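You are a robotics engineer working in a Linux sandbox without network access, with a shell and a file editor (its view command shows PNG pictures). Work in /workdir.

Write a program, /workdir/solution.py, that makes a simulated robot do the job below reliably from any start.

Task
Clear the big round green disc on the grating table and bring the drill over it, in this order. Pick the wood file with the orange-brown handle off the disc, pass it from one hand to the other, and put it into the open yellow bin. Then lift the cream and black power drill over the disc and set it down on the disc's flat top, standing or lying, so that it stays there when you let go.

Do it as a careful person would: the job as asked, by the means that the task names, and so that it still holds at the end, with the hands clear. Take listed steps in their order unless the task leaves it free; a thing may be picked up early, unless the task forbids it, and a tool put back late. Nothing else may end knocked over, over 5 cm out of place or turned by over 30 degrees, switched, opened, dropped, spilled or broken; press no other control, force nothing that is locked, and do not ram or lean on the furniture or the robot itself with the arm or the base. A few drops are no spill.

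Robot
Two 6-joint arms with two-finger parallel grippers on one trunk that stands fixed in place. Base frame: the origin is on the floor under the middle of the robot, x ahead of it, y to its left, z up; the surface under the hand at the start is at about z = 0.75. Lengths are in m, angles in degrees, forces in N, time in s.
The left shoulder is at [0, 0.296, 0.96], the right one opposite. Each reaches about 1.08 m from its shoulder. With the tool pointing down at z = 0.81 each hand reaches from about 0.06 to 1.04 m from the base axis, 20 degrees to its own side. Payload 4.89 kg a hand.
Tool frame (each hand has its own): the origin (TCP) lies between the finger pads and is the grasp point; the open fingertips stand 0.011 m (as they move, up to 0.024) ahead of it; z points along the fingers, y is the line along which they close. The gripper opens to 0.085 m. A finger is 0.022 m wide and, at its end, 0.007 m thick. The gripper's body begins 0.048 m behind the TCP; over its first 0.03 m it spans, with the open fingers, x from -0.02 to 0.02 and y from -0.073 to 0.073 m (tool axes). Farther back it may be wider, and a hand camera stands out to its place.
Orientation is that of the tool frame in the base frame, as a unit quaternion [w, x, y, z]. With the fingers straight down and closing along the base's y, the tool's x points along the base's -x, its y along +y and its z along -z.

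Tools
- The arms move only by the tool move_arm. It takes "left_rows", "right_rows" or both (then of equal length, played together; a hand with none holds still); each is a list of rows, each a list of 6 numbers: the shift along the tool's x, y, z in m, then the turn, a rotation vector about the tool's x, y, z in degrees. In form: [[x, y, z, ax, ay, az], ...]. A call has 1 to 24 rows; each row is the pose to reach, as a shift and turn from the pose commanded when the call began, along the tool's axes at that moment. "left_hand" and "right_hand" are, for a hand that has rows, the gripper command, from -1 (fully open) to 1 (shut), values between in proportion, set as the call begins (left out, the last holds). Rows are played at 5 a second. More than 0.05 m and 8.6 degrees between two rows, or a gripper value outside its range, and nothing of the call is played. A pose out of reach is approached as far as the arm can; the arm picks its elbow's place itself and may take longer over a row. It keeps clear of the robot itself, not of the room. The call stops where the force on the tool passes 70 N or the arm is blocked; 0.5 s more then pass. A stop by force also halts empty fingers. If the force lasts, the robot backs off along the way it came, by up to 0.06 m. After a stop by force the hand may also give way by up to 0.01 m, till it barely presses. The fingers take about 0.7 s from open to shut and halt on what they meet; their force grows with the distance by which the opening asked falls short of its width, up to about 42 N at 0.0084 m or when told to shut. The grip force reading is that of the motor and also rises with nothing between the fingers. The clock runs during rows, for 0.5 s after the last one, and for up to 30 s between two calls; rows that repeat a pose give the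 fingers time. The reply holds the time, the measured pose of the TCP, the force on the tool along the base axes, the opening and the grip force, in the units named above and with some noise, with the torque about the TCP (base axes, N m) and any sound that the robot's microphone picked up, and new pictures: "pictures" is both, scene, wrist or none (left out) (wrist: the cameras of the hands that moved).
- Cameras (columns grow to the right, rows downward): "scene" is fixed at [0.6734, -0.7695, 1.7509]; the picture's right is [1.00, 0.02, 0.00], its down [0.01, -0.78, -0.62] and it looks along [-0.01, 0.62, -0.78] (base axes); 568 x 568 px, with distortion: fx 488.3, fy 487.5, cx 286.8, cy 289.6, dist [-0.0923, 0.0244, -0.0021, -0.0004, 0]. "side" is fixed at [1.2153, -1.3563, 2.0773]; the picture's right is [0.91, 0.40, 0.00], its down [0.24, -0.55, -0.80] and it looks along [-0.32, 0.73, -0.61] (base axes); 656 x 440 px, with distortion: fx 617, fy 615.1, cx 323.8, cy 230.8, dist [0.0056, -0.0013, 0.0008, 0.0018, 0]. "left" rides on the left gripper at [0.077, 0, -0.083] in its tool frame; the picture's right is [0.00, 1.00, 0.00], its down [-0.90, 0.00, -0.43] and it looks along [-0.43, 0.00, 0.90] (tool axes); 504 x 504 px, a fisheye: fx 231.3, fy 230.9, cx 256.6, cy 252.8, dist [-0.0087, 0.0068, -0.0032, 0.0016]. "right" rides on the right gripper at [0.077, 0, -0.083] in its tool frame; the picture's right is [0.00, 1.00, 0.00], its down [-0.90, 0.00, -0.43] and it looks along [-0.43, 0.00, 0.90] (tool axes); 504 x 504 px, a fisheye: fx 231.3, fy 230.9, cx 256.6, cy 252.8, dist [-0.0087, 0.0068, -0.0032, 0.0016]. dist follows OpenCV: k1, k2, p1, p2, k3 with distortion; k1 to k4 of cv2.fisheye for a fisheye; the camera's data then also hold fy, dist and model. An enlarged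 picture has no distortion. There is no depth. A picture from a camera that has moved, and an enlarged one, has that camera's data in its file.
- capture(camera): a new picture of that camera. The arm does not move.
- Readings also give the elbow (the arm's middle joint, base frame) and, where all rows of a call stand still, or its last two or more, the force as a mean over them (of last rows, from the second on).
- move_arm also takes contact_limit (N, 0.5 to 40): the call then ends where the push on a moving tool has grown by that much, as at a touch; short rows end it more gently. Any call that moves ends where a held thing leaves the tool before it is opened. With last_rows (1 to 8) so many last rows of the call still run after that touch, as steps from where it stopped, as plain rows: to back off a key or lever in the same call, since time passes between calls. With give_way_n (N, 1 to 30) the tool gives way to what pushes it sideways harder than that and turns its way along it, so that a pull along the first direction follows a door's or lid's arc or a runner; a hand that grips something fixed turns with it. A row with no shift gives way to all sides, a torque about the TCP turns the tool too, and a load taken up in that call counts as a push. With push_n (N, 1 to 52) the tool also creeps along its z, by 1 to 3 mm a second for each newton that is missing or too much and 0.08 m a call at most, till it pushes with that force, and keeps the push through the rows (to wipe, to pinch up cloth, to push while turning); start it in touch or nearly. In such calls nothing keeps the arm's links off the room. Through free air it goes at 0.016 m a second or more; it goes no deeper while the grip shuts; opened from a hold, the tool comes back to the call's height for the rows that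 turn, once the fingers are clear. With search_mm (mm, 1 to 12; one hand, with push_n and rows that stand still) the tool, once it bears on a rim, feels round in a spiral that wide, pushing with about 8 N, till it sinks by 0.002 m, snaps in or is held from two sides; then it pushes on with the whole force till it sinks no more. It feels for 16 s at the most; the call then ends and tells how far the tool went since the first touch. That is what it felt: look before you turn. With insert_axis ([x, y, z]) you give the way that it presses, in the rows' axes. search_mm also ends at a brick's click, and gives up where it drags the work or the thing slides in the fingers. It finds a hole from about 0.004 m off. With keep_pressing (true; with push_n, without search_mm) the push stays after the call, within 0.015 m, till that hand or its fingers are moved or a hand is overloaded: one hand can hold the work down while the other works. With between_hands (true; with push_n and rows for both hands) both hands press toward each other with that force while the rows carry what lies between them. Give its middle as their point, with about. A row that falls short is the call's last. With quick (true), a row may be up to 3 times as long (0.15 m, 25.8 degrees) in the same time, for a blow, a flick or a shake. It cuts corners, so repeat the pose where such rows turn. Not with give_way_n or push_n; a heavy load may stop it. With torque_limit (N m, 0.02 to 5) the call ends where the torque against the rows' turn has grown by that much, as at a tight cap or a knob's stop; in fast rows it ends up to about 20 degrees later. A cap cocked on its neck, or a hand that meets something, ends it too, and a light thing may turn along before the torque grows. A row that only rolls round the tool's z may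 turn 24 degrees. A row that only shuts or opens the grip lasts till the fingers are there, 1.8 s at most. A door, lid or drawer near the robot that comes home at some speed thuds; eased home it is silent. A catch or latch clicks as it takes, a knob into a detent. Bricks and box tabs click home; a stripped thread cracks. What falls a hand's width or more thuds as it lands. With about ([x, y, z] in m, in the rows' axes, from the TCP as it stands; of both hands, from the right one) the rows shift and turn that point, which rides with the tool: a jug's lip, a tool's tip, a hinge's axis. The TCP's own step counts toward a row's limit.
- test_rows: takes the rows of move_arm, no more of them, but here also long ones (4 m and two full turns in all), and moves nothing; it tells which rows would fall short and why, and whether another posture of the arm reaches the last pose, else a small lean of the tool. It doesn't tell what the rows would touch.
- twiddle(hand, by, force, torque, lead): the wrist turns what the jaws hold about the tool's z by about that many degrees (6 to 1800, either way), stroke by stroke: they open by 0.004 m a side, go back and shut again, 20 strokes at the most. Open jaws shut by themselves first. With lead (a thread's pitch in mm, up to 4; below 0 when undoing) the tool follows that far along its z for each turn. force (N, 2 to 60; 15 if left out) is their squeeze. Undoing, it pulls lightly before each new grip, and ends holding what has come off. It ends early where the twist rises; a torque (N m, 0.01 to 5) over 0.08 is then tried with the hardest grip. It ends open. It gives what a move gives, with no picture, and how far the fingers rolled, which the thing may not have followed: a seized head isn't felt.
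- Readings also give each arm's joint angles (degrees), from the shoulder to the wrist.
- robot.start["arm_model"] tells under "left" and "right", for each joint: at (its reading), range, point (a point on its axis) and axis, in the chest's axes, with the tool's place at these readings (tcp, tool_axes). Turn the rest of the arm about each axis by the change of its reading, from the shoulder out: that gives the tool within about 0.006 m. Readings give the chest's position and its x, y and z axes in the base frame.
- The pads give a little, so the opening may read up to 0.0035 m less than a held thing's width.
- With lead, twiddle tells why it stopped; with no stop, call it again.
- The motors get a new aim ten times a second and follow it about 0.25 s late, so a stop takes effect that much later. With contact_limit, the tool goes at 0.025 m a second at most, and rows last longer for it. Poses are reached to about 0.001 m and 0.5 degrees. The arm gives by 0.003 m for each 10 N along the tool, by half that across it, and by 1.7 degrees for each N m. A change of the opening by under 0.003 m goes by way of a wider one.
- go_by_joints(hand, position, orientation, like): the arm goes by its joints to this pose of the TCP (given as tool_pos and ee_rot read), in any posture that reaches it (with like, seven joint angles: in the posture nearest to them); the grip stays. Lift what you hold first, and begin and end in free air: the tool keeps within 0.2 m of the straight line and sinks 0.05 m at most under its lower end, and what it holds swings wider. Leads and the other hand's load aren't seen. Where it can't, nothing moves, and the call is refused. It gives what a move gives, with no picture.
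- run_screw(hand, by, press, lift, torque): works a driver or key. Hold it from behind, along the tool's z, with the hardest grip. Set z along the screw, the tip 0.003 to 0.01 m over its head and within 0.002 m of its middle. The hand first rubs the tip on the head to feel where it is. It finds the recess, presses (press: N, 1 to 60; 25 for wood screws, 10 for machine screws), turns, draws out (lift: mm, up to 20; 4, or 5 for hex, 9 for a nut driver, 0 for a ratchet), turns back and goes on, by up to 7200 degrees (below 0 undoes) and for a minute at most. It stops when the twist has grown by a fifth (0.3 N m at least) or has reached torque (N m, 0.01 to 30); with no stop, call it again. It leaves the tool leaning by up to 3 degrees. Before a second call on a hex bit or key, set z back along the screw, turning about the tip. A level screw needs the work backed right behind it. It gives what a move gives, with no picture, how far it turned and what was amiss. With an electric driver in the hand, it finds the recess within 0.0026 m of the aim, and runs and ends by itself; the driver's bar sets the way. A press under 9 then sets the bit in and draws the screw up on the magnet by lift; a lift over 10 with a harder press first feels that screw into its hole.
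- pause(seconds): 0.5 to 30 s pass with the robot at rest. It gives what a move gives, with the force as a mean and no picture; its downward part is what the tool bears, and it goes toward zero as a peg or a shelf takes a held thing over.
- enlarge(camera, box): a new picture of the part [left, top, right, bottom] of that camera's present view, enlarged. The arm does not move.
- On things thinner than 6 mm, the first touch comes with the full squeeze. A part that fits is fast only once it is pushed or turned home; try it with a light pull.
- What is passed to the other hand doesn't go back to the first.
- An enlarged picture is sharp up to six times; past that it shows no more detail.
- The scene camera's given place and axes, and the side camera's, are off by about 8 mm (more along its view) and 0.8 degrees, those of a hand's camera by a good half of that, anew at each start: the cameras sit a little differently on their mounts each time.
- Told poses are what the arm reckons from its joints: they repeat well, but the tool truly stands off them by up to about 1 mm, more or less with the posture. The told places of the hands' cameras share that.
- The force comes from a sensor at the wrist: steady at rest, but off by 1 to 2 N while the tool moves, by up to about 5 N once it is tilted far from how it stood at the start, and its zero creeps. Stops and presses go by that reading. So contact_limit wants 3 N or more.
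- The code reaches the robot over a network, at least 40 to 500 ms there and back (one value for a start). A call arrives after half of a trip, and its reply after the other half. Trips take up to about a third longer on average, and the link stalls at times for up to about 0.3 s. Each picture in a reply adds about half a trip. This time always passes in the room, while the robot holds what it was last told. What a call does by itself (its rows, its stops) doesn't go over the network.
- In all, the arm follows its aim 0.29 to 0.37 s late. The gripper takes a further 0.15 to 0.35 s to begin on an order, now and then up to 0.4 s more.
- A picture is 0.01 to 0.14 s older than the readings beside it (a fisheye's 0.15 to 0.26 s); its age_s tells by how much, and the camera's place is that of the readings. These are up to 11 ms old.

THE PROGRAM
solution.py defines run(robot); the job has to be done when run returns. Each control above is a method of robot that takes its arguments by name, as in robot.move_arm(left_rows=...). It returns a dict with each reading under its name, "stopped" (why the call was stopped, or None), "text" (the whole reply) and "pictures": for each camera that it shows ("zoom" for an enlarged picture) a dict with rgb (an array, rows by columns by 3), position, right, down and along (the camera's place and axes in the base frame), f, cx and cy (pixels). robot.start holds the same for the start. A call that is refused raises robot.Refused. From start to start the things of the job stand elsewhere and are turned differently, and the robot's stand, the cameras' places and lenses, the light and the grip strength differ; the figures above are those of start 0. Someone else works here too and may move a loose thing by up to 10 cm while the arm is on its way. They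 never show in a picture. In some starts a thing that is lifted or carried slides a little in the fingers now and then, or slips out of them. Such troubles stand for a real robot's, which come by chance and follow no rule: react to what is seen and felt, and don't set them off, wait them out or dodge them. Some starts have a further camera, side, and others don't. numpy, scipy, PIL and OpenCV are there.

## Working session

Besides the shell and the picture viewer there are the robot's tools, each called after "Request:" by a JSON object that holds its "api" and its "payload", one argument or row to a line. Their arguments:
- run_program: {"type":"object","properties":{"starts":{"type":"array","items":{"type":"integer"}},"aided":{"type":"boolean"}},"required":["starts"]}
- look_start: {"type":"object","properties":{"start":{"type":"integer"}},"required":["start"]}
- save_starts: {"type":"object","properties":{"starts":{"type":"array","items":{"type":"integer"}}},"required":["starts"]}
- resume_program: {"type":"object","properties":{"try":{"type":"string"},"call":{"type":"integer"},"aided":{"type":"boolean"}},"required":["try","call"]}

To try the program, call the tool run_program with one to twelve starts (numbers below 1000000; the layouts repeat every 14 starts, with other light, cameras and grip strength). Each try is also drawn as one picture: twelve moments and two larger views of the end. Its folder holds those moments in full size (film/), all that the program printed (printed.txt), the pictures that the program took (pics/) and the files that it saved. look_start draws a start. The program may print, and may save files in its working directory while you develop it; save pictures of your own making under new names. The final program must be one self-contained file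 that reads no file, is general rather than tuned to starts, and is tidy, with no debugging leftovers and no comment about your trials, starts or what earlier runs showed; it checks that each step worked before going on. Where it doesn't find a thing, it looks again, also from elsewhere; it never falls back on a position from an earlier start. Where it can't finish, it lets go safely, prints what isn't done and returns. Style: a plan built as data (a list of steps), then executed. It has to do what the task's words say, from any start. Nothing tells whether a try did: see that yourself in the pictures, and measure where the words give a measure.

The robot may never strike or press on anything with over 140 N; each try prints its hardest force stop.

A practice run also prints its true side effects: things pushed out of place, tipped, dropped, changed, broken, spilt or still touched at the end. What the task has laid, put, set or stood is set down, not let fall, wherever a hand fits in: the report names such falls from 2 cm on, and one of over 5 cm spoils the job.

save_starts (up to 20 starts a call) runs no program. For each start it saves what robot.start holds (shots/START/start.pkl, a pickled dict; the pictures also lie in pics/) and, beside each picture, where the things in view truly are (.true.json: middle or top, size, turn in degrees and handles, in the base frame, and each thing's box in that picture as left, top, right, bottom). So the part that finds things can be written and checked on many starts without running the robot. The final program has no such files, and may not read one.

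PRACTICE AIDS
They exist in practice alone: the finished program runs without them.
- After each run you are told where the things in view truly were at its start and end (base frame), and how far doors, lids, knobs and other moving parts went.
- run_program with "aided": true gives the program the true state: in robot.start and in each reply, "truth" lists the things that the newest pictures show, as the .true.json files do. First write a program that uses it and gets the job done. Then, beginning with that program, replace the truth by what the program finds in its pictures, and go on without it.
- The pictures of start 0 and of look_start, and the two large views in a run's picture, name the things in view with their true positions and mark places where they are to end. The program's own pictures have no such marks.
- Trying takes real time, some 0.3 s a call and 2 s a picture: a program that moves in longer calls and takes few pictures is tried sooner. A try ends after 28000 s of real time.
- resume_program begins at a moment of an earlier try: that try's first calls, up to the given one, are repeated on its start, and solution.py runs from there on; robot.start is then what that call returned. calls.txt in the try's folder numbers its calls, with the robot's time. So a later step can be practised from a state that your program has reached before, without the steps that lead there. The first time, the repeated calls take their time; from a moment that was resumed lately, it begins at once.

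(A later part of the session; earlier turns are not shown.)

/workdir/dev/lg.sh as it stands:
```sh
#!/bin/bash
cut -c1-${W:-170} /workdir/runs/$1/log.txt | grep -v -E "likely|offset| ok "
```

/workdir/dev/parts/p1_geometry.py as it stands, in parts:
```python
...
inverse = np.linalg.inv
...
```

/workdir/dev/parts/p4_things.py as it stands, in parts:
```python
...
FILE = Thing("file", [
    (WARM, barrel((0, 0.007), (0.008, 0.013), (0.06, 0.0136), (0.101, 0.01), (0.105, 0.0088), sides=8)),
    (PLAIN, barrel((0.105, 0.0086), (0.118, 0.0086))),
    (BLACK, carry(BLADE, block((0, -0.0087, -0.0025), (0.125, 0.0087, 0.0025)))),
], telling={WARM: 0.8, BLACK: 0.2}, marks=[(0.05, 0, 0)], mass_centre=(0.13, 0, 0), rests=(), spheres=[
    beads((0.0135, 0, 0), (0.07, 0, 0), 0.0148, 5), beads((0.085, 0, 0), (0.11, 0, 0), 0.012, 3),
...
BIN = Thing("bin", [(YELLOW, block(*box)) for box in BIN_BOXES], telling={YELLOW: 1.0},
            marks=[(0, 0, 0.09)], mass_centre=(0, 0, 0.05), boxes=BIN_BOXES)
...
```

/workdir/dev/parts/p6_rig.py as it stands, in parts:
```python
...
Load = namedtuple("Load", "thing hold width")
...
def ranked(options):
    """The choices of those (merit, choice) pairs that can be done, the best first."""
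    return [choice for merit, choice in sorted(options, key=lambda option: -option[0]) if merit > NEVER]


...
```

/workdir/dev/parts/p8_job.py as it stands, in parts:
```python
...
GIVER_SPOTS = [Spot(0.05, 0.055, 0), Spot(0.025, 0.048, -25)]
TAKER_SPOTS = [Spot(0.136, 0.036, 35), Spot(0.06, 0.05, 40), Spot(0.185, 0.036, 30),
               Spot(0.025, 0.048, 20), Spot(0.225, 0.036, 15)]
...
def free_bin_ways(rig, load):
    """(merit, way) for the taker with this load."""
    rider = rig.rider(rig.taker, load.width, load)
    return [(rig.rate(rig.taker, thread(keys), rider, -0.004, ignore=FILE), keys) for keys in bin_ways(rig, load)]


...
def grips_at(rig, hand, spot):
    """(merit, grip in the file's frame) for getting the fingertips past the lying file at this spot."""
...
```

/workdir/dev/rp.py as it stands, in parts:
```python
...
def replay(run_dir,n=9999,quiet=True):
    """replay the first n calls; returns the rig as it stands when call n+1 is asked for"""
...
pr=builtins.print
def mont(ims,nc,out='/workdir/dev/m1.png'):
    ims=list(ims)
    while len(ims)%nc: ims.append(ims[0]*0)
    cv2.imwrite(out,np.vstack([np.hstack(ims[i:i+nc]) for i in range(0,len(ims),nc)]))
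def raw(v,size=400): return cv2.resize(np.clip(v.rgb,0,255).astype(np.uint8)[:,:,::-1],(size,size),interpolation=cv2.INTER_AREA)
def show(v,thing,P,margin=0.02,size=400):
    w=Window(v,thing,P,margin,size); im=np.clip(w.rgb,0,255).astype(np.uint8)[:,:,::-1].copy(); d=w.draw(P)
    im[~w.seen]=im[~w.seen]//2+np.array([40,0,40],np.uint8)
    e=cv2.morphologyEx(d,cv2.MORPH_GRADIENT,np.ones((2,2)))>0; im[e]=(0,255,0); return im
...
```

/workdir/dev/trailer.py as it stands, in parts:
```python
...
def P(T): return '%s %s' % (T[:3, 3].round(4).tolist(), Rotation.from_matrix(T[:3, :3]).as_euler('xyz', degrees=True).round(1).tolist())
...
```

```bash
cd /workdir; cat dev/mock.py | head -80; python3 dev/mock.py 0 2>&1 | tail -5
```

```text
import glob,json,sys,pickle,io
OFFLINE=True
for f in sorted(glob.glob('/workdir/dev/parts/p[0-9]*.py')): exec(compile(open(f).read(),f,'exec'))
def tpose(T,n):
    t=T[n]
    if n=='wood file': return shift(*t['centre'][:2],DISC_TOP)@turn(UP,t['yaw'])@shift(-0.1225,0,0)@FILE.rests[0]
    return shift(*t['centre'][:2],0.75)@turn(UP,t['yaw'])
class Mock:
    class Refused(Exception): pass
    def __init__(s,i,hook=None):
        s.start=pickle.load(open('/workdir/shots/%d/start.pkl'%i,'rb')); T={}
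        for f in glob.glob('/workdir/shots/%d/pics/*.true.json'%i): T.update({t['name']:t for t in json.load(open(f))['things']})
        s.disc=np.array(T['green disc top']['top']); s.T={FILE:tpose(T,'wood file'),BIN:tpose(T,'parts bin'),DRILL:tpose(T,'power drill')}
        r=Rig(s); s.arms=r.arms; s.P={h:r.pose(h) for h in HANDS}; s.w={h:0.085 for h in HANDS}; s.att={}; s.clock=0; s.n=0; s.notes=[]; s.hook=hook; s.pics=0; s.low={}
    def surf(s,p,th=None):
        if np.linalg.norm((p-s.disc)[:2])<0.25: return DISC_TOP
        return TABLE
    def pen(s,h):
        if h in s.att:
            th,hold=s.att[h]; c=th.lowest(s.P[h]@hold)
        else:
            c=carry(s.P[h],block((-0.011,-s.w[h]/2-0.007,finger_state(s.w[h])[1]),(0.011,s.w[h]/2+0.007,finger_state(s.w[h])[1]))); c=c[c[:,2].argmin()]
        return s.surf(c)-c[2]
    def reply(s,stopped=None,**k):
        s.n+=1; r=dict(stopped=stopped,text='stopped '+stopped if stopped else '',clock=s.clock,pictures={})
        for h in HANDS:
            q=Rotation.from_matrix(s.P[h][:3,:3]).as_quat(); f=3300*max(s.pen(h),0)-(17.5 if s.att.get(h,(0,))[0] is DRILL else 0)
            r.update({h+'_ee_rot':[q[3],*q[:3]],h+'_tool_pos':s.P[h][:3,3].tolist(),h+'_grip_width':s.w[h],h+'_contact_force':[0,0,f]})
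        r.update(k); return r
    def pause(s,seconds): s.clock+=seconds; return s.reply()
    def capture(s,camera):
        p=dict(s.start['pictures'][camera]); s.clock+=0.5; s.pics+=1
        if camera in HANDS:
            R=s.P[camera][:3,:3]; p.update(position=carry(s.P[camera],CAMERA),right=R@Y,down=R@unit([-.9,0,-.43]),along=R@unit([-.43,0,.9]))
            if np.linalg.norm((inverse(s.T[BIN])@s.P[camera])[:3,3])<0.07: p['rgb']=np.zeros_like(p['rgb'])+np.array([150,120,10],np.uint8)
        return s.reply(pictures={camera:p})
    def body(s,h):
        j,e,l=s.arms[h].posture(s.P[h][None]); b=[l[0],placed(s.P[h],hand_spheres(s.w[h]))]
        if h in s.att and not (other(h) in s.att and s.att[other(h)][0] is s.att[h][0]): b.append(placed(s.P[h]@s.att[h][1],s.att[h][0].spheres))
        return j[0],e[0],np.vstack(b)
    def check(s,h):
        j,e,b=s.body(h); carried=[a[0] for a in s.att.values()]
        d={'ease':e/1000,'disc':(disc_distance(b[:,:3]-s.disc)-b[:,3]).min()+0.003,'arm':(sphere_distance(b[:,:3],s.body(other(h))[2])-b[:,3]).min()}
        for th,p in s.T.items():
            if th not in carried: d[th.name]=(th.distance(p,b[:,:3])-b[:,3]).min()
        for k,v in d.items():
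            if round(1000*v)<s.low.get(k,(9999,))[0]: s.low[k]=(round(1000*v),s.n+1)
        return j
    def move_arm(s,contact_limit=None,**k):
        h='left' if 'left_rows' in k else 'right'; rows=np.array(k[h+'_rows'],float); assert 1<=len(rows)<=24
        s.clock+=0.7
        if h+'_hand' in k:
            assert -1<=k[h+'_hand']<=1; w=(1-k[h+'_hand'])/2*0.085
            if w>s.w[h] and h in s.att:
                th=s.att.pop(h)[0]
                if not s.att or th is DRILL: 
                    fall=th.lowest(s.T[th])[2]-s.surf(th.middle(s.T[th])); s.notes.append('rel %s %.0f'%(th.name,1000*fall)); s.T[th]=raised(s.T[th],-min(fall,0))
            if w<0.002:
                for th in (FILE,DRILL):
                    if th.distance(s.T[th],carry(s.P[h],[(0,0,0.01)]))[0]<0.005:
                        s.att[h]=(th,inverse(s.P[h])@s.T[th]); x=carry(inverse(s.T[th]),s.P[h][:3,3])[0]; w=0.058 if th is DRILL else 0.029 if x<0.09 else 0.018 if x<0.12 else 0.005
            s.w[h]=w
        A=s.P[h]; last=np.eye(4); j0=s.check(h)
        for r in rows:
            D=shift(*r[:3])@turn(r[3:],np.linalg.norm(r[3:])); d,a=gap(last,D)
            if d>0.05 or a>8.6: raise s.Refused('row too long')
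            for t in (np.linspace(0,1,2+int(d/0.001))[1:] if contact_limit else (1,)):
                E=D.copy(); E[:3,3]=last[:3,3]*(1-t)+t*D[:3,3]; s.P[h]=A@E
                if h in s.att: s.T[s.att[h][0]]=s.P[h]@s.att[h][1]
                if contact_limit and s.pen(h)>0.0005: return s.reply('changed by as much as was asked')
            last=D; s.clock+=max(0.2,d/0.025 if contact_limit else 0); j=s.check(h)
            if abs(j[5]-j0[5])>60: s.notes.append('WRAP')
            j0=j
            if s.hook and s.hook(s,h): return s.reply('the held thing left the tool')
        return s.reply()
M=None
def vis(thing,views):
    pts=carry(M.T[thing],thing.middles); return max((v.project(pts)[1]&(disc_distance(np.linspace(v.position,pts,40)[:-1]-M.disc).min(0)>0)).mean() for v in views)
def refine(thing,views,pose,freedom=None,pivot=None,reach=0.03,firmness=0):
    ok=thing.moved(pose,M.T[thing])<0.06 and vis(thing,views)>0.2
[92 177]   ok cpu 1.8
[92 177] STEP take the hands away
[96 191]   ok cpu 0.3
[96 191] ## Done: the file is in the bin and the drill is on the disc.
0 t191 cpu6 calls96 pics41  ease18@82 disc-3@89 arm14@51 file8@67 bin2@64 drill12@78 ['rel file 9', 'rel drill -5'] []
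```

```bash
cd /workdir; python3 dev/mock.py 0 1 2 3 4 5 6 7 8 9 10 11 12 13 2>&1 | tail -20 | cut -c1-220
```

```text
0 t191 cpu6 calls96 pics41  ease18@82 disc-3@89 arm14@51 file8@67 bin2@64 drill12@78 ['rel file 9', 'rel drill -5'] []
1 t194 cpu6 calls97 pics41  ease15@84 disc-3@90 arm14@53 file8@69 bin2@66 drill12@80 ['rel file 9', 'rel drill -5'] []
2 t194 cpu6 calls96 pics41  ease18@84 disc-3@90 arm14@51 file8@67 bin1@66 drill12@80 ['rel file 9', 'rel drill -5'] []
3 t196 cpu6 calls96 pics41  ease10@3 disc-3@89 arm14@51 file8@68 bin2@65 drill12@79 ['rel file 9', 'rel drill -5'] []
4 t186 cpu6 calls95 pics41  ease13@3 disc-3@88 arm14@52 file8@67 bin2@64 drill12@78 ['rel file 9', 'rel drill -5'] []
5 t242 cpu22 calls117 pics47 ROOM ease8@47 disc-3@110 arm14@72 file8@88 bin2@85 drill8@51 ['rel drill -5', 'rel file 9', 'rel drill -5'] []
6 t196 cpu7 calls94 pics40  ease14@77 disc-3@87 arm14@50 file8@66 bin2@63 drill12@77 ['rel file 9', 'rel drill -5'] []
7 t191 cpu7 calls95 pics41  ease11@3 disc-3@89 arm14@52 file8@68 bin2@65 drill8@90 ['rel file 9', 'rel drill -5'] []
8 t185 cpu7 calls94 pics40  ease14@77 disc-3@87 arm14@49 file8@64 bin1@63 drill12@77 ['rel file 9', 'rel drill -5'] []
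9 t183 cpu7 calls94 pics41  ease18@81 disc-3@87 arm14@51 file8@66 bin2@63 drill12@77 ['rel file 9', 'rel drill -5'] []
10 t188 cpu7 calls95 pics41  ease10@3 disc-3@88 arm14@52 file8@67 bin2@64 drill12@78 ['rel file 9', 'rel drill -5'] []
11 t188 cpu7 calls95 pics41  ease18@82 disc-3@88 arm14@52 file8@67 bin1@66 drill12@78 ['rel file 9', 'rel drill -5'] []
12 t191 cpu7 calls95 pics41  ease18@78 disc-3@89 arm14@51 file8@67 bin2@64 drill12@78 ['rel file 9', 'rel drill -5'] []
13 t207 cpu7 calls99 pics41  ease8@89 disc-3@92 arm14@52 file8@69 bin2@66 drill8@93 ['rel file 9', 'rel drill -5'] []
```

Request:
{"api": "run_program", "payload": {
  "starts": [70,72,73,75,77,80,82,83],
  "aided": true
}}

```text
start 70: the program ran to its end; ended at 283 s after 129 calls; force stops 0; side effects: none; picture: runs/018_start70/film.png
truly, at the start (base frame, m): wood file middle [0.855, -0.33, 1.012], turned 89.0 degrees; parts bin middle [0.598, 0.239, 0.812], turned -24.0 degrees; power drill middle [0.888, 0.058, 0.888], turned 180.0 degrees; green disc top top [0.714, -0.406, 0.997], turned 0.0 degrees; round green disc middle [0.715, -0.406, 0.888], turned 0.0 degrees
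truly, at the end (base frame, m): wood file middle [0.6, 0.243, 0.767], turned 38.0 degrees; parts bin middle [0.6, 0.242, 0.812], turned -24.0 degrees; power drill middle [0.729, -0.429, 1.136], turned 135.0 degrees; green disc top top [0.714, -0.406, 0.997], turned 0.0 degrees; drill chuck middle [0.641, -0.341, 1.195], turned to 0.0 degrees (shut 0.0, open 360.0); drill torque collar middle [0.668, -0.367, 1.195], turned to 240.0 degrees (shut 0.0, open 240.0); drill speed switch middle [0.718, -0.417, 1.229], slid to 0.0 (shut 0.0, open 0.012); drill trigger middle [0.707, -0.407, 1.145], slid to -0.0 (shut 0.0, open 0.009); drill direction switch middle [0.718, -0.425, 1.163], slid to 0.005 (shut -0.005, open 0.005); battery release button middle [0.674, -0.374, 1.034], turned to -0.0 degrees (shut 0.0, open 12.0); drill battery middle [0.716, -0.416, 1.023], turned 135.0 degrees
truly, parts that move: drill chuck turns from 0 (shut) to 360 (open) degrees: 0 at the start, 0 to 0 on the way, 0 at the end; drill torque collar turns from 0 (shut) to 240 (open) degrees: 240 at the start, 240 to 240 on the way, 240 at the end; drill speed switch slides from 0 (shut) to 12 (open) mm: 0 at the start, 0 to 0 on the way, 0 at the end; drill trigger slides from 0 (shut) to 9 (open) mm: -0 at the start, -0 to -0 on the way, -0 at the end; drill direction switch slides from -5 (shut) to 5 (open) mm: 5 at the start, 5 to 5 on the way, 5 at the end; battery release button turns from 0 (shut) to 12 (open) degrees: -0 at the start, -0 to -0 on the way, -0 at the end
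[44] Setback in 'pick up the file': the right hand missed the file
[76] Setback in 'put the file into the bin': the file slipped out of the left hand
[128] Done: the file is in the bin and the drill is on the disc.

start 72: the program ran to its end; ended at 210 s after 96 calls; force stops 0; side effects: wood file was dropped, not set down; wood file was let fall 28 cm into its place; picture: runs/018_start72/film.png
truly, at the start (base frame, m): wood file middle [0.575, -0.309, 1.012], turned 70.0 degrees; parts bin middle [0.578, 0.063, 0.812], turned 64.0 degrees; power drill middle [0.888, 0.058, 0.888], turned 180.0 degrees; green disc top top [0.714, -0.406, 0.997], turned 0.0 degrees
truly, at the end (base frame, m): wood file middle [0.589, 0.078, 0.79], turned 172.0 degrees; parts bin middle [0.578, 0.065, 0.812], turned 65.0 degrees; power drill middle [0.735, -0.419, 1.136], turned 135.0 degrees; green disc top top [0.714, -0.406, 0.997], turned 0.0 degrees; drill chuck middle [0.647, -0.33, 1.195], turned to -0.0 degrees (shut 0.0, open 360.0); drill torque collar middle [0.673, -0.357, 1.195], turned to 240.0 degrees (shut 0.0, open 240.0); drill speed switch middle [0.723, -0.407, 1.229], slid to 0.0 (shut 0.0, open 0.012); drill direction switch middle [0.724, -0.415, 1.163], slid to 0.005 (shut -0.005, open 0.005); drill trigger middle [0.712, -0.397, 1.145], slid to -0.0 (shut 0.0, open 0.009); battery release button middle [0.68, -0.364, 1.034], turned to -0.0 degrees (shut 0.0, open 12.0); drill battery middle [0.722, -0.406, 1.023], turned 135.0 degrees
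truly, parts that move: drill chuck turns from 0 (shut) to 360 (open) degrees: 0 at the start, 0 to 0 on the way, -0 at the end; drill torque collar turns from 0 (shut) to 240 (open) degrees: 240 at the start, 240 to 240 on the way, 240 at the end; drill speed switch slides from 0 (shut) to 12 (open) mm: 0 at the start, 0 to 0 on the way, 0 at the end; drill trigger slides from 0 (shut) to 9 (open) mm: -0 at the start, -0 to -0 on the way, -0 at the end; drill direction switch slides from -5 (shut) to 5 (open) mm: 5 at the start, 5 to 5 on the way, 5 at the end; battery release button turns from 0 (shut) to 12 (open) degrees: -0 at the start, -0 to -0 on the way, -0 at the end
[65] Setback in 'put the file into the bin': the file slipped out of the left hand
[95] Done: the file is in the bin and the drill is on the disc.

start 73: the program ran to its end; ended at 222 s after 104 calls; force stops 0; side effects: wood file was dropped, not set down; wood file was let fall 24 cm into its place; picture: runs/018_start73/film.png
truly, at the start (base frame, m): wood file middle [0.625, -0.285, 1.012], turned 75.0 degrees; parts bin middle [0.845, 0.272, 0.812], turned 111.0 degrees; power drill middle [0.888, 0.058, 0.888], turned 180.0 degrees; green disc top top [0.714, -0.406, 0.997], turned 0.0 degrees
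truly, at the end (base frame, m): wood file middle [0.801, 0.264, 0.832], turned -146.0 degrees; parts bin middle [0.844, 0.272, 0.812], turned 111.0 degrees; power drill middle [0.733, -0.417, 1.136], turned 135.0 degrees; green disc top top [0.714, -0.406, 0.997], turned 0.0 degrees; drill chuck middle [0.645, -0.329, 1.195], turned to -0.0 degrees (shut 0.0, open 360.0); drill torque collar middle [0.672, -0.356, 1.195], turned to 240.0 degrees (shut 0.0, open 240.0); drill speed switch middle [0.722, -0.406, 1.229], slid to 0.0 (shut 0.0, open 0.012); drill direction switch middle [0.723, -0.414, 1.163], slid to 0.005 (shut -0.005, open 0.005); drill trigger middle [0.711, -0.395, 1.145], slid to -0.0 (shut 0.0, open 0.009); battery release button middle [0.678, -0.362, 1.034], turned to -0.0 degrees (shut 0.0, open 12.0); drill battery middle [0.721, -0.405, 1.023], turned 135.0 degrees
truly, parts that move: drill chuck turns from 0 (shut) to 360 (open) degrees: 0 at the start, 0 to 0 on the way, -0 at the end; drill torque collar turns from 0 (shut) to 240 (open) degrees: 240 at the start, 240 to 240 on the way, 240 at the end; drill speed switch slides from 0 (shut) to 12 (open) mm: 0 at the start, 0 to 0 on the way, 0 at the end; drill trigger slides from 0 (shut) to 9 (open) mm: -0 at the start, -0 to -0 on the way, -0 at the end; drill direction switch slides from -5 (shut) to 5 (open) mm: 5 at the start, 5 to 5 on the way, 5 at the end; battery release button turns from 0 (shut) to 12 (open) degrees: -0 at the start, -0 to -0 on the way, -0 at the end
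[66] Setback in 'put the file into the bin': the file slipped out of the left hand
[79] Setback in 'take the file up again if it sticks out': there is no way to grip the file
[79] Setback in 'take the file up again if it sticks out': there is no way to grip the file
[103] Done: the file is in the bin and the drill is on the disc.

start 75: the program ran to its end; ended at 280 s after 118 calls; force stops 0; side effects: wood file was dropped, not set down; wood file was let fall 25 cm into its place; picture: runs/018_start75/film.png
truly, at the start (base frame, m): wood file middle [0.701, -0.372, 1.012], turned 141.0 degrees; parts bin middle [0.738, 0.128, 0.812], turned -16.0 degrees; power drill middle [0.938, 0.108, 0.888], turned 180.0 degrees; green disc top top [0.764, -0.356, 0.997], turned 0.0 degrees
truly, at the end (base frame, m): wood file middle [0.729, 0.014, 0.832], turned 28.0 degrees; parts bin middle [0.74, 0.133, 0.812], turned -17.0 degrees; power drill middle [0.78, -0.361, 1.136], turned 150.0 degrees; green disc top top [0.764, -0.356, 0.997], turned 0.0 degrees; drill chuck middle [0.672, -0.299, 1.195], turned to 0.0 degrees (shut 0.0, open 360.0); drill torque collar middle [0.704, -0.318, 1.195], turned to 240.0 degrees (shut 0.0, open 240.0); drill speed switch middle [0.766, -0.353, 1.229], slid to 0.0 (shut 0.0, open 0.012); drill trigger middle [0.753, -0.345, 1.145], slid to -0.0 (shut 0.0, open 0.009); drill direction switch middle [0.769, -0.36, 1.163], slid to 0.005 (shut -0.005, open 0.005); battery release button middle [0.712, -0.322, 1.034], turned to -0.0 degrees (shut 0.0, open 12.0); drill battery middle [0.764, -0.352, 1.023], turned 150.0 degrees
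truly, parts that move: drill chuck turns from 0 (shut) to 360 (open) degrees: 0 at the start, 0 to 0 on the way, 0 at the end; drill torque collar turns from 0 (shut) to 240 (open) degrees: 240 at the start, 240 to 240 on the way, 240 at the end; drill speed switch slides from 0 (shut) to 12 (open) mm: 0 at the start, 0 to 0 on the way, 0 at the end; drill trigger slides from 0 (shut) to 9 (open) mm: -0 at the start, -0 to -0 on the way, -0 at the end; drill direction switch slides from -5 (shut) to 5 (open) mm: 5 at the start, 5 to 5 on the way, 5 at the end; battery release button turns from 0 (shut) to 12 (open) degrees: -0 at the start, -0 to -0 on the way, -0 at the end
[86] Setback in 'put the file into the bin': the file slipped out of the left hand
[91] Setback in 'take the file up again if it sticks out': there is no way to grip the file
[91] Setback in 'take the file up again if it sticks out': there is no way to grip the file
[117] Done: the file is in the bin and the drill is on the disc.

start 77: the program ran to its end; ended at 338 s after 145 calls; force stops 0; side effects: none; picture: runs/018_start77/film.png
truly, at the start (base frame, m): wood file middle [0.85, -0.334, 1.012], turned 83.0 degrees; parts bin middle [0.69, 0.39, 0.812], turned -120.0 degrees; power drill middle [0.938, 0.108, 0.888], turned 180.0 degrees; green disc top top [0.764, -0.356, 0.997], turned 0.0 degrees
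truly, at the end (base frame, m): wood file middle [0.688, 0.389, 0.763], turned -59.0 degrees; parts bin middle [0.69, 0.39, 0.812], turned -120.0 degrees; power drill middle [0.775, -0.381, 1.136], turned 135.0 degrees; green disc top top [0.764, -0.356, 0.997], turned 0.0 degrees; drill chuck middle [0.687, -0.292, 1.195], turned to 0.0 degrees (shut 0.0, open 360.0); drill torque collar middle [0.714, -0.319, 1.195], turned to 240.0 degrees (shut 0.0, open 240.0); drill speed switch middle [0.763, -0.37, 1.229], slid to 0.0 (shut 0.0, open 0.012); drill trigger middle [0.753, -0.359, 1.145], slid to -0.0 (shut 0.0, open 0.009); battery release button middle [0.72, -0.326, 1.034], turned to -0.0 degrees (shut 0.0, open 12.0); drill battery middle [0.762, -0.368, 1.023], turned 135.0 degrees
truly, parts that move: drill chuck turns from 0 (shut) to 360 (open) degrees: 0 at the start, 0 to 0 on the way, 0 at the end; drill torque collar turns from 0 (shut) to 240 (open) degrees: 240 at the start, 240 to 240 on the way, 240 at the end; drill speed switch slides from 0 (shut) to 12 (open) mm: 0 at the start, 0 to 0 on the way, 0 at the end; drill trigger slides from 0 (shut) to 9 (open) mm: -0 at the start, -0 to -0 on the way, -0 at the end; battery release button turns from 0 (shut) to 12 (open) degrees: -0 at the start, -0 to -0 on the way, -0 at the end; drill direction switch slides from -5 (shut) to 5 (open) mm: 5 at the start, 5 to 5 on the way, 5 at the end
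[64] Setback in 'put the file into the bin': the file slipped out of the left hand
[86] Setback in 'put the file into the bin': the file slipped out of the left hand
[144] Done: the file is in the bin and the drill is on the disc.

start 80: the program ran to its end; ended at 235 s after 96 calls; force stops 0; side effects: wood file was dropped, not set down; wood file was let fall 29 cm into its place; picture: runs/018_start80/film.png
truly, at the start (base frame, m): wood file middle [0.614, -0.538, 1.011], turned -156.0 degrees; parts bin middle [0.519, 0.191, 0.812], turned -133.0 degrees; power drill middle [0.888, 0.058, 0.888], turned 180.0 degrees; green disc top top [0.714, -0.406, 0.997], turned 0.0 degrees
truly, at the end (base frame, m): wood file middle [0.522, 0.181, 0.766], turned -69.0 degrees; parts bin middle [0.522, 0.184, 0.812], turned -133.0 degrees; power drill middle [0.725, -0.421, 1.136], turned 135.0 degrees; green disc top top [0.714, -0.406, 0.997], turned 0.0 degrees; drill chuck middle [0.637, -0.333, 1.195], turned to -0.0 degrees (shut 0.0, open 360.0); drill torque collar middle [0.664, -0.36, 1.195], turned to 240.0 degrees (shut 0.0, open 240.0); drill speed switch middle [0.714, -0.41, 1.229], slid to 0.0 (shut 0.0, open 0.012); drill direction switch middle [0.715, -0.418, 1.163], slid to 0.005 (shut -0.005, open 0.005); drill trigger middle [0.703, -0.399, 1.145], slid to -0.0 (shut 0.0, open 0.009); battery release button middle [0.67, -0.366, 1.034], turned to -0.0 degrees (shut 0.0, open 12.0); drill battery middle [0.713, -0.409, 1.023], turned 135.0 degrees
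truly, parts that move: drill chuck turns from 0 (shut) to 360 (open) degrees: 0 at the start, 0 to 0 on the way, -0 at the end; drill torque collar turns from 0 (shut) to 240 (open) degrees: 240 at the start, 240 to 240 on the way, 240 at the end; drill speed switch slides from 0 (shut) to 12 (open) mm: 0 at the start, 0 to 0 on the way, 0 at the end; drill trigger slides from 0 (shut) to 9 (open) mm: -0 at the start, -0 to -0 on the way, -0 at the end; drill direction switch slides from -5 (shut) to 5 (open) mm: 5 at the start, 5 to 5 on the way, 5 at the end; battery release button turns from 0 (shut) to 12 (open) degrees: -0 at the start, -0 to -0 on the way, -0 at the end
[65] Setback in 'put the file into the bin': the file slipped out of the left hand
[95] Done: the file is in the bin and the drill is on the disc.

start 82: the program ran to its end; ended at 391 s after 183 calls; force stops 0; side effects: none; picture: runs/018_start82/film.png
truly, at the start (base frame, m): wood file middle [0.657, -0.297, 1.012], turned 97.0 degrees; parts bin middle [0.652, 0.221, 0.812], turned -43.0 degrees; power drill middle [0.888, 0.058, 0.888], turned 180.0 degrees; green disc top top [0.714, -0.406, 0.997], turned 0.0 degrees
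truly, at the end (base frame, m): wood file middle [0.601, 0.057, 0.765], turned 6.0 degrees; parts bin middle [0.652, 0.221, 0.812], turned -43.0 degrees; power drill middle [0.888, 0.058, 0.888], turned 180.0 degrees; green disc top top [0.714, -0.406, 0.997], turned 0.0 degrees
truly, parts that move: drill chuck turns from 0 (shut) to 360 (open) degrees: 0 at the start, 0 to 0 on the way, 0 at the end; drill torque collar turns from 0 (shut) to 240 (open) degrees: 240 at the start, 240 to 240 on the way, 240 at the end; drill speed switch slides from 0 (shut) to 12 (open) mm: 0 at the start, 0 to 0 on the way, 0 at the end; drill trigger slides from 0 (shut) to 9 (open) mm: -0 at the start, -0 to -0 on the way, -0 at the end; drill direction switch slides from -5 (shut) to 5 (open) mm: 5 at the start, 5 to 5 on the way, 5 at the end; battery release button turns from 0 (shut) to 12 (open) degrees: -0 at the start, -0 to -0 on the way, -0 at the end
[65] Setback in 'put the file into the bin': the file slipped out of the left hand
[82] Setback in 'put the file into the bin': the file slipped out of the left hand
[103] Setback in 'put the file into the bin': there is no way to bring the file into the bin
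[114] Setback in 'pick up the file': the file slipped out of the left hand
[136] Setback in 'put the file into the bin': there is no way to bring the file into the bin
[151] Setback in 'put the file into the bin': there is no way to bring the file into the bin
[166] Setback in 'put the file into the bin': there is no way to bring the file into the bin
[182] Not done: put the file into the bin; set the drill on the disc; take the hands away

start 83: the program ran to its end; ended at 236 s after 100 calls; force stops 0; side effects: wood file was dropped, not set down; wood file was let fall 27 cm into its place; picture: runs/018_start83/film.png
truly, at the start (base frame, m): wood file middle [0.758, -0.288, 1.012], turned 175.0 degrees; parts bin middle [0.795, 0.375, 0.812], turned 63.0 degrees; power drill middle [0.888, 0.158, 0.888], turned 180.0 degrees; green disc top top [0.714, -0.306, 0.997], turned 0.0 degrees
truly, at the end (base frame, m): wood file middle [0.796, 0.378, 0.764], turned 122.0 degrees; parts bin middle [0.793, 0.375, 0.812], turned 63.0 degrees; power drill middle [0.694, -0.326, 1.136], turned 149.0 degrees; green disc top top [0.714, -0.306, 0.997], turned 0.0 degrees; drill chuck middle [0.587, -0.262, 1.195], turned to -0.0 degrees (shut 0.0, open 360.0); drill torque collar middle [0.619, -0.282, 1.195], turned to 240.0 degrees (shut 0.0, open 240.0); drill speed switch middle [0.68, -0.318, 1.229], slid to 0.0 (shut 0.0, open 0.012); drill trigger middle [0.667, -0.31, 1.145], slid to -0.0 (shut 0.0, open 0.009); battery release button middle [0.627, -0.286, 1.034], turned to -0.0 degrees (shut 0.0, open 12.0); drill battery middle [0.679, -0.317, 1.023], turned 149.0 degrees
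truly, parts that move: drill chuck turns from 0 (shut) to 360 (open) degrees: 0 at the start, 0 to 0 on the way, -0 at the end; drill torque collar turns from 0 (shut) to 240 (open) degrees: 240 at the start, 240 to 240 on the way, 240 at the end; drill speed switch slides from 0 (shut) to 12 (open) mm: 0 at the start, 0 to 0 on the way, 0 at the end; drill trigger slides from 0 (shut) to 9 (open) mm: -0 at the start, -0 to -0 on the way, -0 at the end; drill direction switch slides from -5 (shut) to 5 (open) mm: 5 at the start, 5 to 5 on the way, 5 at the end; battery release button turns from 0 (shut) to 12 (open) degrees: -0 at the start, -0 to -0 on the way, -0 at the end
[67] Setback in 'put the file into the bin': the file slipped out of the left hand
[99] Done: the file is in the bin and the drill is on the disc.
```

```bash
cd /workdir; W=190 dev/lg.sh 018_start82 | sed -n '/put the file/,$p'; echo; W=190 dev/lg.sh 018_start75 | sed -n '/put the file/,/set the drill/p'; echo;  W=190 dev/lg.sh 018_start73 | sed -n '/put the file/,/set the drill/p'
```

```text
[60 109] STEP put the file into the bin
[63 121]   DROP file [0.6009, -0.0284, 1.1129] [81.2, 13.9, 65.6]
[64 121]   >> ['heard: thud'] [([-0.2, -0.7, -0.1], 0.0853)]
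[65 128] ## Setback in 'put the file into the bin': the file slipped out of the left hand
[65 128] STEP find the bin, the file and the drill
[70 141]  two sides ['0.72', '0.72', '0.72', '0.76', '0.72', '0.72', '0.59', '0.58', '0.64', '0.61'] 1.00 [0.6202, 0.0191, 0.764] [0.0, 0.4, 50.3]
[70 141]  found file [0.699, 0.113, 0.763] truth [0.698, 0.108, 0.762] 48.0 112 [0.736, 0.787]
[70 141] STEP pick up the file
[72 148]  recheck file agr 0.90 shown 1.00 moved 11.6 [0.6148, 0.0207, 0.764] [-0.0, 0.4, 46.4]
[75 154]  recheck file agr 0.88 shown 1.00 moved 1.5 [0.6148, 0.0199, 0.764] [-0.0, 0.4, 46.9]
[76 154]   >> ['stopped in row 6 (left hand): the force on the tool changed by as much as was asked; the c'] [([-0.1, 0.2, 1.6], 0.0479)]
[78 158]  recheck file agr 0.85 shown 0.93 moved 0.5 [0.615, 0.0194, 0.764] [0.0, 0.4, 47.0]
[80 164] STEP put the file into the bin
[81 164]   >> ['heard: thud', 'stopped in row 15 (left hand): the held thing left the tool; the commanded pose is now the'] [([0.0, 0.1, -0.3], 0.0)]
[82 171] ## Setback in 'put the file into the bin': the file slipped out of the left hand
[82 171] STEP find the bin, the file and the drill
[88 190]  two sides ['0.80', '0.80', '0.80', '0.75', '0.75', '0.80', '0.80', '0.76', '0.75', '0.65'] 1.00 [0.6102, -0.0018, 0.764] [0.0, 0.4, 37.6]
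[88 190]  found file [0.707, 0.073, 0.763] truth [0.707, 0.071, 0.765] 37.0 59 [0.744, 0.785]
[88 190] STEP pick up the file
[90 196]  recheck file agr 0.91 shown 1.00 moved 2.5 [0.6086, -0.0, 0.764] [0.0, 0.4, 36.7]
[93 202]  recheck file agr 0.91 shown 1.00 moved 0.7 [0.6081, -0.0003, 0.764] [0.0, 0.4, 36.8]
[94 202]   >> ['stopped in row 4 (left hand): the force on the tool changed by as much as was asked; the c'] [([-0.1, 0.0, 1.4], 0.0504)]
[96 206]  recheck file agr 0.90 shown 1.00 moved 0.9 [0.608, -0.0012, 0.764] [0.0, 0.4, 37.1]
[98 211] STEP put the file into the bin
[100 214]   >> ['stopped in row 6 (left hand): the force on the tool changed by as much as was asked; the c'] [([-0.4, 0.2, 1.5], 0.0295)]
[103 222]  recheck file agr 0.92 shown 1.00 moved 2.9 [0.583, -0.0169, 0.7653] [-9.9, 0.4, 36.1]
[103 222] ## Setback in 'put the file into the bin': there is no way to bring the file into the bin
[103 222] STEP pick up the file
[105 226]  recheck file agr 0.86 shown 1.00 moved 1.1 [0.5838, -0.0166, 0.7653] [-9.9, 0.4, 36.0]
[108 232]  recheck file agr 0.91 shown 1.00 moved 1.0 [0.584, -0.0175, 0.7653] [-9.9, 0.4, 36.2]
[109 232]   >> ['stopped in row 6 (left hand): the force on the tool changed by as much as was asked; the c'] [([-0.9, 0.5, 2.0], 0.0497)]
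[111 236]  recheck file agr 0.91 shown 1.00 moved 1.0 [0.5838, -0.0185, 0.7653] [-9.9, 0.4, 36.3]
[113 239]   >> ['stopped in row 7 (left hand): the held thing left the tool; the commanded pose is now the '] [([-0.1, 0.4, 0.0], 0.0)]
[114 244] ## Setback in 'pick up the file': the file slipped out of the left hand
[114 244] STEP find the bin, the file and the drill
[120 262]  two sides ['0.83', '0.83', '0.83', '0.84', '0.83', '0.83', '0.74', '0.74', '0.75', '0.74'] 1.00 [0.5844, -0.0185, 0.764] [-0.0, 0.4, 37.2]
[120 262]  found file [0.682, 0.056, 0.763] truth [0.679, 0.054, 0.765] 37.0 40 [0.743, 0.787]
[120 262] STEP pick up the file
[123 272]  recheck file agr 0.88 shown 1.00 moved 4.5 [0.581, -0.0156, 0.764] [-0.0, 0.4, 36.2]
[126 278]  recheck file agr 0.91 shown 1.00 moved 2.0 [0.5806, -0.0176, 0.764] [-0.0, 0.4, 36.7]
[127 278]   >> ['stopped in row 6 (left hand): the force on the tool changed by as much as was asked; the c'] [([0.0, -0.2, 1.5], 0.0504)]
[129 282]  recheck file agr 0.91 shown 0.99 moved 1.3 [0.5798, -0.0181, 0.764] [0.0, 0.4, 36.4]
[131 287] STEP put the file into the bin
[133 291]   >> ['stopped in row 6 (left hand): the force on the tool changed by as much as was asked; the c'] [([-0.2, 0.5, 0.8], 0.0292)]
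[136 299]  recheck file agr 0.94 shown 1.00 moved 2.5 [0.4799, 0.0469, 0.764] [0.3, 0.4, 6.2]
[136 299] ## Setback in 'put the file into the bin': there is no way to bring the file into the bin
[136 299] STEP pick up the file
[138 302]  recheck file agr 0.93 shown 1.00 moved 0.5 [0.4798, 0.0467, 0.764] [0.3, 0.4, 6.3]
[141 308]  recheck file agr 0.95 shown 0.98 moved 1.1 [0.4796, 0.0457, 0.764] [0.3, 0.4, 6.6]
[142 308]   >> ['stopped in row 6 (left hand): the force on the tool changed by as much as was asked; the c'] [([-0.1, -0.1, 1.5], 0.0497)]
[144 312]  recheck file agr 0.95 shown 0.89 moved 0.9 [0.479, 0.0455, 0.764] [0.3, 0.4, 6.5]
[146 317] STEP put the file into the bin
[148 320]   >> ['stopped in row 6 (left hand): the force on the tool changed by as much as was asked; the c'] [([0.1, -0.5, 0.6], 0.0292)]
[151 328]  recheck file agr 0.93 shown 1.00 moved 2.3 [0.4803, 0.0465, 0.764] [-0.5, 0.4, 6.1]
[151 328] ## Setback in 'put the file into the bin': there is no way to bring the file into the bin
[151 328] STEP pick up the file
[153 331]  recheck file agr 0.94 shown 1.00 moved 0.3 [0.4804, 0.0463, 0.764] [-0.5, 0.4, 6.2]
[156 337]  recheck file agr 0.95 shown 0.98 moved 0.4 [0.4805, 0.046, 0.764] [-0.5, 0.4, 6.3]
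[157 337]   >> ['stopped in row 6 (left hand): the force on the tool changed by as much as was asked; the c'] [([0.1, -0.1, 1.2], 0.0497)]
[159 341]  recheck file agr 0.94 shown 0.89 moved 0.4 [0.4803, 0.0458, 0.764] [-0.5, 0.4, 6.4]
[161 346] STEP put the file into the bin
[163 349]   >> ['stopped in row 6 (left hand): the force on the tool changed by as much as was asked; the c'] [([0.0, 0.0, 0.7], 0.0292)]
[166 357]  recheck file agr 0.93 shown 1.00 moved 1.9 [0.4791, 0.0465, 0.764] [-0.1, 0.4, 5.9]
[166 357] ## Setback in 'put the file into the bin': there is no way to bring the file into the bin
[166 357] STEP pick up the file
[168 360]  recheck file agr 0.93 shown 1.00 moved 0.2 [0.4792, 0.0465, 0.764] [-0.1, 0.4, 5.9]
[171 366]  recheck file agr 0.95 shown 0.98 moved 0.3 [0.4794, 0.0462, 0.764] [-0.1, 0.4, 6.0]
[172 366]   >> ['stopped in row 6 (left hand): the force on the tool changed by as much as was asked; the c'] [([-0.3, 0.4, 1.9], 0.0508)]
[174 370]  recheck file agr 0.95 shown 0.90 moved 0.7 [0.479, 0.0457, 0.764] [-0.1, 0.4, 6.2]
[178 377]   >> ['stopped in row 6 (left hand): the force on the tool changed by as much as was asked; the c'] [([0.0, -0.7, 0.2], 0.0292)]
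[181 385]  recheck file agr 0.93 shown 1.00 moved 2.5 [0.48, 0.0462, 0.764] [-0.3, 0.4, 5.8]
[182 391] ## Not done: put the file into the bin; set the drill on the disc; take the hands away

[82 169] STEP put the file into the bin
[84 178]   DROP file [0.6257, -0.044, 1.0962] [72.5, 7.3, 40.4]
[85 178]   >> ['heard: thud'] [([-0.7, 1.7, 0.0], 0.0853)]
[86 187] ## Setback in 'put the file into the bin': the file slipped out of the left hand
[86 187] STEP find the bin, the file and the drill
[91 198]  two sides ['0.73', '0.73', '0.73', '0.77', '0.77', '0.76', '0.67', '0.67', '0.68', '0.63'] 0.82 [0.6414, -0.0305, 0.764] [0.0, 0.4, 19.1]
[91 198]  found file [0.757, 0.01, 0.763] truth [0.729, 0.014, 0.832] 28.0 132 [0.741, 0.923]
[91 198] STEP take the file up again if it sticks out
[91 198] ## Setback in 'take the file up again if it sticks out': there is no way to grip the file
[91 198] STEP take the file up again if it sticks out
[91 198] ## Setback in 'take the file up again if it sticks out': there is no way to grip the file
[91 198] STEP set the drill on the disc

[60 110] STEP put the file into the bin
[64 126]   DROP file [0.8787, 0.3453, 1.0843] [103.4, 5.5, -110.9]
[65 126]   >> ['heard: thud'] [([0.9, -0.1, 0.6], 0.0852)]
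[66 134] ## Setback in 'put the file into the bin': the file slipped out of the left hand
[66 134] STEP find the bin, the file and the drill
[71 147]  two sides ['0.56', '0.55', '0.55', '0.53', '0.58', '0.57', '0.37', '0.00'] 0.94 [0.9203, 0.3418, 0.764] [0.0, 0.4, -144.9]
[79 158]  two sides ['0.77', '0.77', '0.75', '0.75', '0.66', '0.66', '0.63', '0.63', '0.62', '0.61'] 1.00 [0.835, 0.2838, 0.7279] [-2.8, -60.9, 43.2]
[79 158]  found file [0.878, 0.325, 0.835] truth [0.801, 0.264, 0.832] -146.0 118 [0.745, 0.918]
[79 158] STEP take the file up again if it sticks out
[79 158] ## Setback in 'take the file up again if it sticks out': there is no way to grip the file
[79 158] STEP take the file up again if it sticks out
[79 158] ## Setback in 'take the file up again if it sticks out': there is no way to grip the file
[79 158] STEP set the drill on the disc
```

View /workdir/runs/018_start82/film.png

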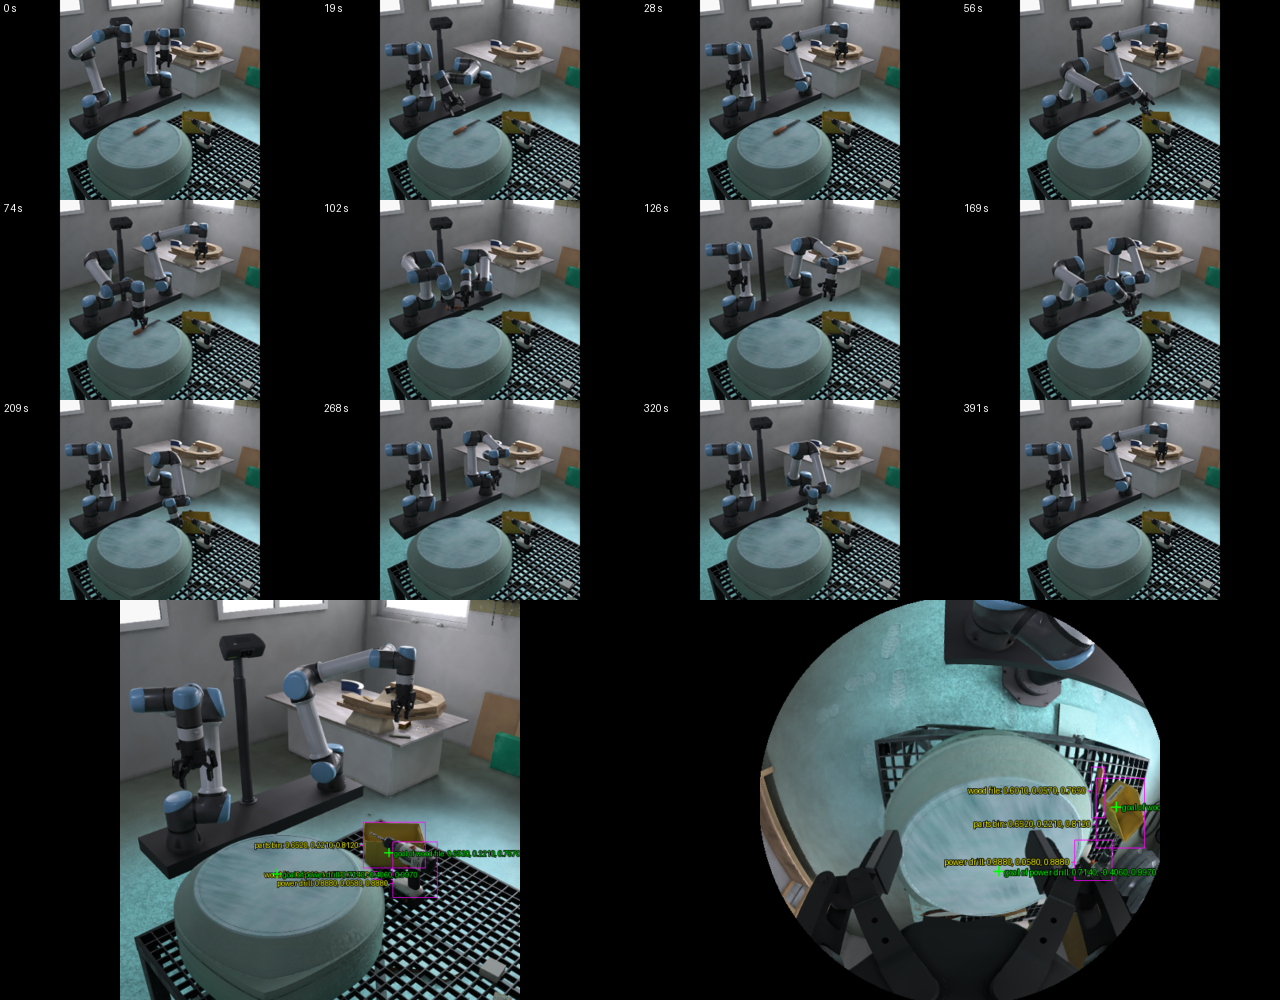

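```bash
cd /workdir; cat dev/rp.py; cat dev/ds.py
```

```text
import glob,json,sys,pickle,io,os
OFFLINE=True
for f in sorted(glob.glob('/workdir/dev/parts/p[0-9]*.py')): exec(compile(open(f).read(),f,'exec'))
exec(compile(open('/workdir/dev/trailer.py').read(),'trailer','exec'))
class End(BaseException): pass
class Dead:
    class Refused(Exception): pass
    def __getattr__(s,n): raise End()
VIEWS={}
_look=Rig.look
def _lk(s,camera,*a,**k):
    v=_look(s,camera,*a,**k); v.tools={h:s.pose(h) for h in HANDS}; v.held=dict(s.held); v.lying=dict(s.lying); v.camera=camera; VIEWS[_S['n']]=v; return v
Rig.look=_lk
def replay(run_dir,n=9999,quiet=True):
    """replay the first n calls; returns the rig as it stands when call n+1 is asked for"""
    global _log
    _log=io.StringIO() if quiet else sys.stdout; old=sys.stdout; sys.stdout=_log; _S['n']=0; VIEWS.clear()
    try: _run(_Proxy(Dead(),_load('/workdir/runs/%s/rec.pkl'%run_dir,n)))
    except End: pass
    finally: sys.stdout=old
    _log=sys.stdout
    return _S['rig']
pr=builtins.print
def mont(ims,nc,out='/workdir/dev/m1.png'):
    ims=list(ims)
    while len(ims)%nc: ims.append(ims[0]*0)
    cv2.imwrite(out,np.vstack([np.hstack(ims[i:i+nc]) for i in range(0,len(ims),nc)]))
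def raw(v,size=400): return cv2.resize(np.clip(v.rgb,0,255).astype(np.uint8)[:,:,::-1],(size,size),interpolation=cv2.INTER_AREA)
def show(v,thing,P,margin=0.02,size=400):
    w=Window(v,thing,P,margin,size); im=np.clip(w.rgb,0,255).astype(np.uint8)[:,:,::-1].copy(); d=w.draw(P)
    im[~w.seen]=im[~w.seen]//2+np.array([40,0,40],np.uint8)
    e=cv2.morphologyEx(d,cv2.MORPH_GRADIENT,np.ones((2,2)))>0; im[e]=(0,255,0); return im
def showmap(v,thing,P,margin=0.02,size=400):
    w=Window(v,thing,P,margin,size); m=w.maps
    im=np.full((size,size,3),110.0)
    for c,col in ((BLACK,(0,0,0)),(CREAM,(255,255,255)),(YELLOW,(0,255,255)),(WARM,(0,0,255))): im+=(np.array(col)-im)*m[c][...,None]
    return im.astype(np.uint8)
exec(open('/workdir/dev/rp.py').read())
import re
def truth(i):
    T={}
    for f in glob.glob('/workdir/shots/%d/pics/*.true.json'%(i%14)): T.update({t['name']:t for t in json.load(open(f))['things']})
    t=T['wood file']; F=shift(*t['centre'][:2],DISC_TOP)@turn(UP,t['yaw'])@shift(-0.1225,0,0)@FILE.rests[0]
    g=lambda n: shift(*T[n]['centre'][:2],0.75)@turn(UP,T[n]['yaw'])
    return np.array(T['green disc top']['top']),F,g('parts bin'),g('power drill')
def views(run):
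    """(call, camera, view, reading) with the arms as blind spheres"""
    recs=_load('/workdir/runs/%s/rec.pkl'%run,9999)
    class R: start=recs[0][2]
    rig=Rig(R); log=open('/workdir/runs/%s/log.txt'%run).read()
    offs=[(int(a),np.array(b.split(),float)/1000) for a,b in re.findall(r'\[(\d+) \d+\]  offset \[([^\]]*)\]',log)]
    for n,o in offs:
        for c in recs[n][2]['pictures']: rig.camera_offsets[c]=o
    for i,(n,kw,r) in enumerate(recs):
        rig.now={**rig.now,**r}
        for c,p in (r.get('pictures') or {}).items():
            blind=[rig.body(h,load=False) for h in HANDS if h!=c]; off=np.zeros(3)
            if c in HANDS:
                off=rig.pose(c)[:3,:3]@rig.camera_offsets.get(c,off); blind.append(placed(rig.pose(c),hand_outline(rig.opening(c))))
            v=View(p,off,1.0,np.vstack(blind),None); v.tool=rig.pose(c) if c in HANDS else None; v.picture=p
            yield i,c,v
RUNS=sorted(os.path.basename(d) for d in glob.glob('/workdir/runs/0*') if os.path.exists(d+'/rec.pkl') and os.path.basename(d)>='011' and '014_start55' not in d)

def balanced(run):
    disc=truth(int(run.split('start')[1]))[0]; vs=list(views(run)); G={}
    log=open('/workdir/runs/%s/log.txt'%run).read(); last=max(int(a) for a in re.findall(r'\[(\d+) \d+\]  offset',log))
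    for i,c,v in vs:
        if (c in HANDS and 0<i<=last) or (c not in HANDS and i>last and c not in G): G[c]=colour_gains(v,disc)
    for i,c,v in vs: v.rgb=(v.rgb*G.get(c,1)).astype(np.float32)
    return vs,G,log
```

```bash
cd /workdir; cat > dev/t40.py <<'E'
exec(open('/workdir/dev/rp.py').read())
rig=replay('018_start82',136)
pr(P(rig.lying[FILE]), P(rig.lying[BIN]))
for hand,spot in [*product([rig.giver], GIVER_SPOTS), *product([rig.taker], TAKER_SPOTS)]:
    g=sorted(grips_at(rig,hand,spot),key=lambda o:-o[0])
    pr(hand,spot,len(g),[(round(m,1), bool(ranked(free_bin_ways(rig, Load(FILE, inverse(x), 0.005))))) for m,x in g[:8]], sum(bool(ranked(free_bin_ways(rig, Load(FILE, inverse(x), 0.005)))) for m,x in g))
ims=[]
for run,n in (('018_start75',91),('018_start73',79)):
    rig=replay(run,n)
    for v in rig.sightings[FILE]: ims+= [raw(v),show(v,FILE,rig.lying[FILE],0.08)]
mont(ims,4)
E
python3 dev/t40.py
```

```text
[0.4799, 0.0469, 0.764] [0.3, 0.4, 6.2] [0.6576, 0.2207, 0.75] [0.0, 0.0, -43.6]
right Spot(along=0.05, opening=0.055, merit=0) 21 [(np.float64(12.2), False), (np.float64(11.6), False), (np.float64(11.3), False), (np.float64(8.1), False), (np.float64(7.6), False), (np.float64(7.5), False), (np.float64(7.1), False), (np.float64(6.3), False)] 0
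right Spot(along=0.025, opening=0.048, merit=-25) 27 [(np.float64(19.5), False), (np.float64(16.3), False), (np.float64(14.7), False), (np.float64(12.1), False), (np.float64(10.3), False), (np.float64(9.9), False), (np.float64(9.8), False), (np.float64(9.1), False)] 0
left Spot(along=0.136, opening=0.036, merit=35) 6 [(np.float64(5.1), False), (np.float64(3.4), False), (np.float64(1.0), False), (np.float64(-10.9), False), (np.float64(-15.0), False), (np.float64(-18.0), False)] 0
left Spot(along=0.06, opening=0.05, merit=40) 37 [(np.float64(25.7), False), (np.float64(21.3), False), (np.float64(19.2), False), (np.float64(19.2), False), (np.float64(18.8), False), (np.float64(16.8), False), (np.float64(14.8), False), (np.float64(14.8), False)] 0
left Spot(along=0.185, opening=0.036, merit=30) 0 [] 0
left Spot(along=0.025, opening=0.048, merit=20) 41 [(np.float64(25.8), False), (np.float64(21.3), False), (np.float64(21.3), False), (np.float64(19.3), False), (np.float64(19.3), False), (np.float64(16.9), False), (np.float64(15.9), False), (np.float64(14.9), False)] 0
left Spot(along=0.225, opening=0.036, merit=15) 0 [] 0
```

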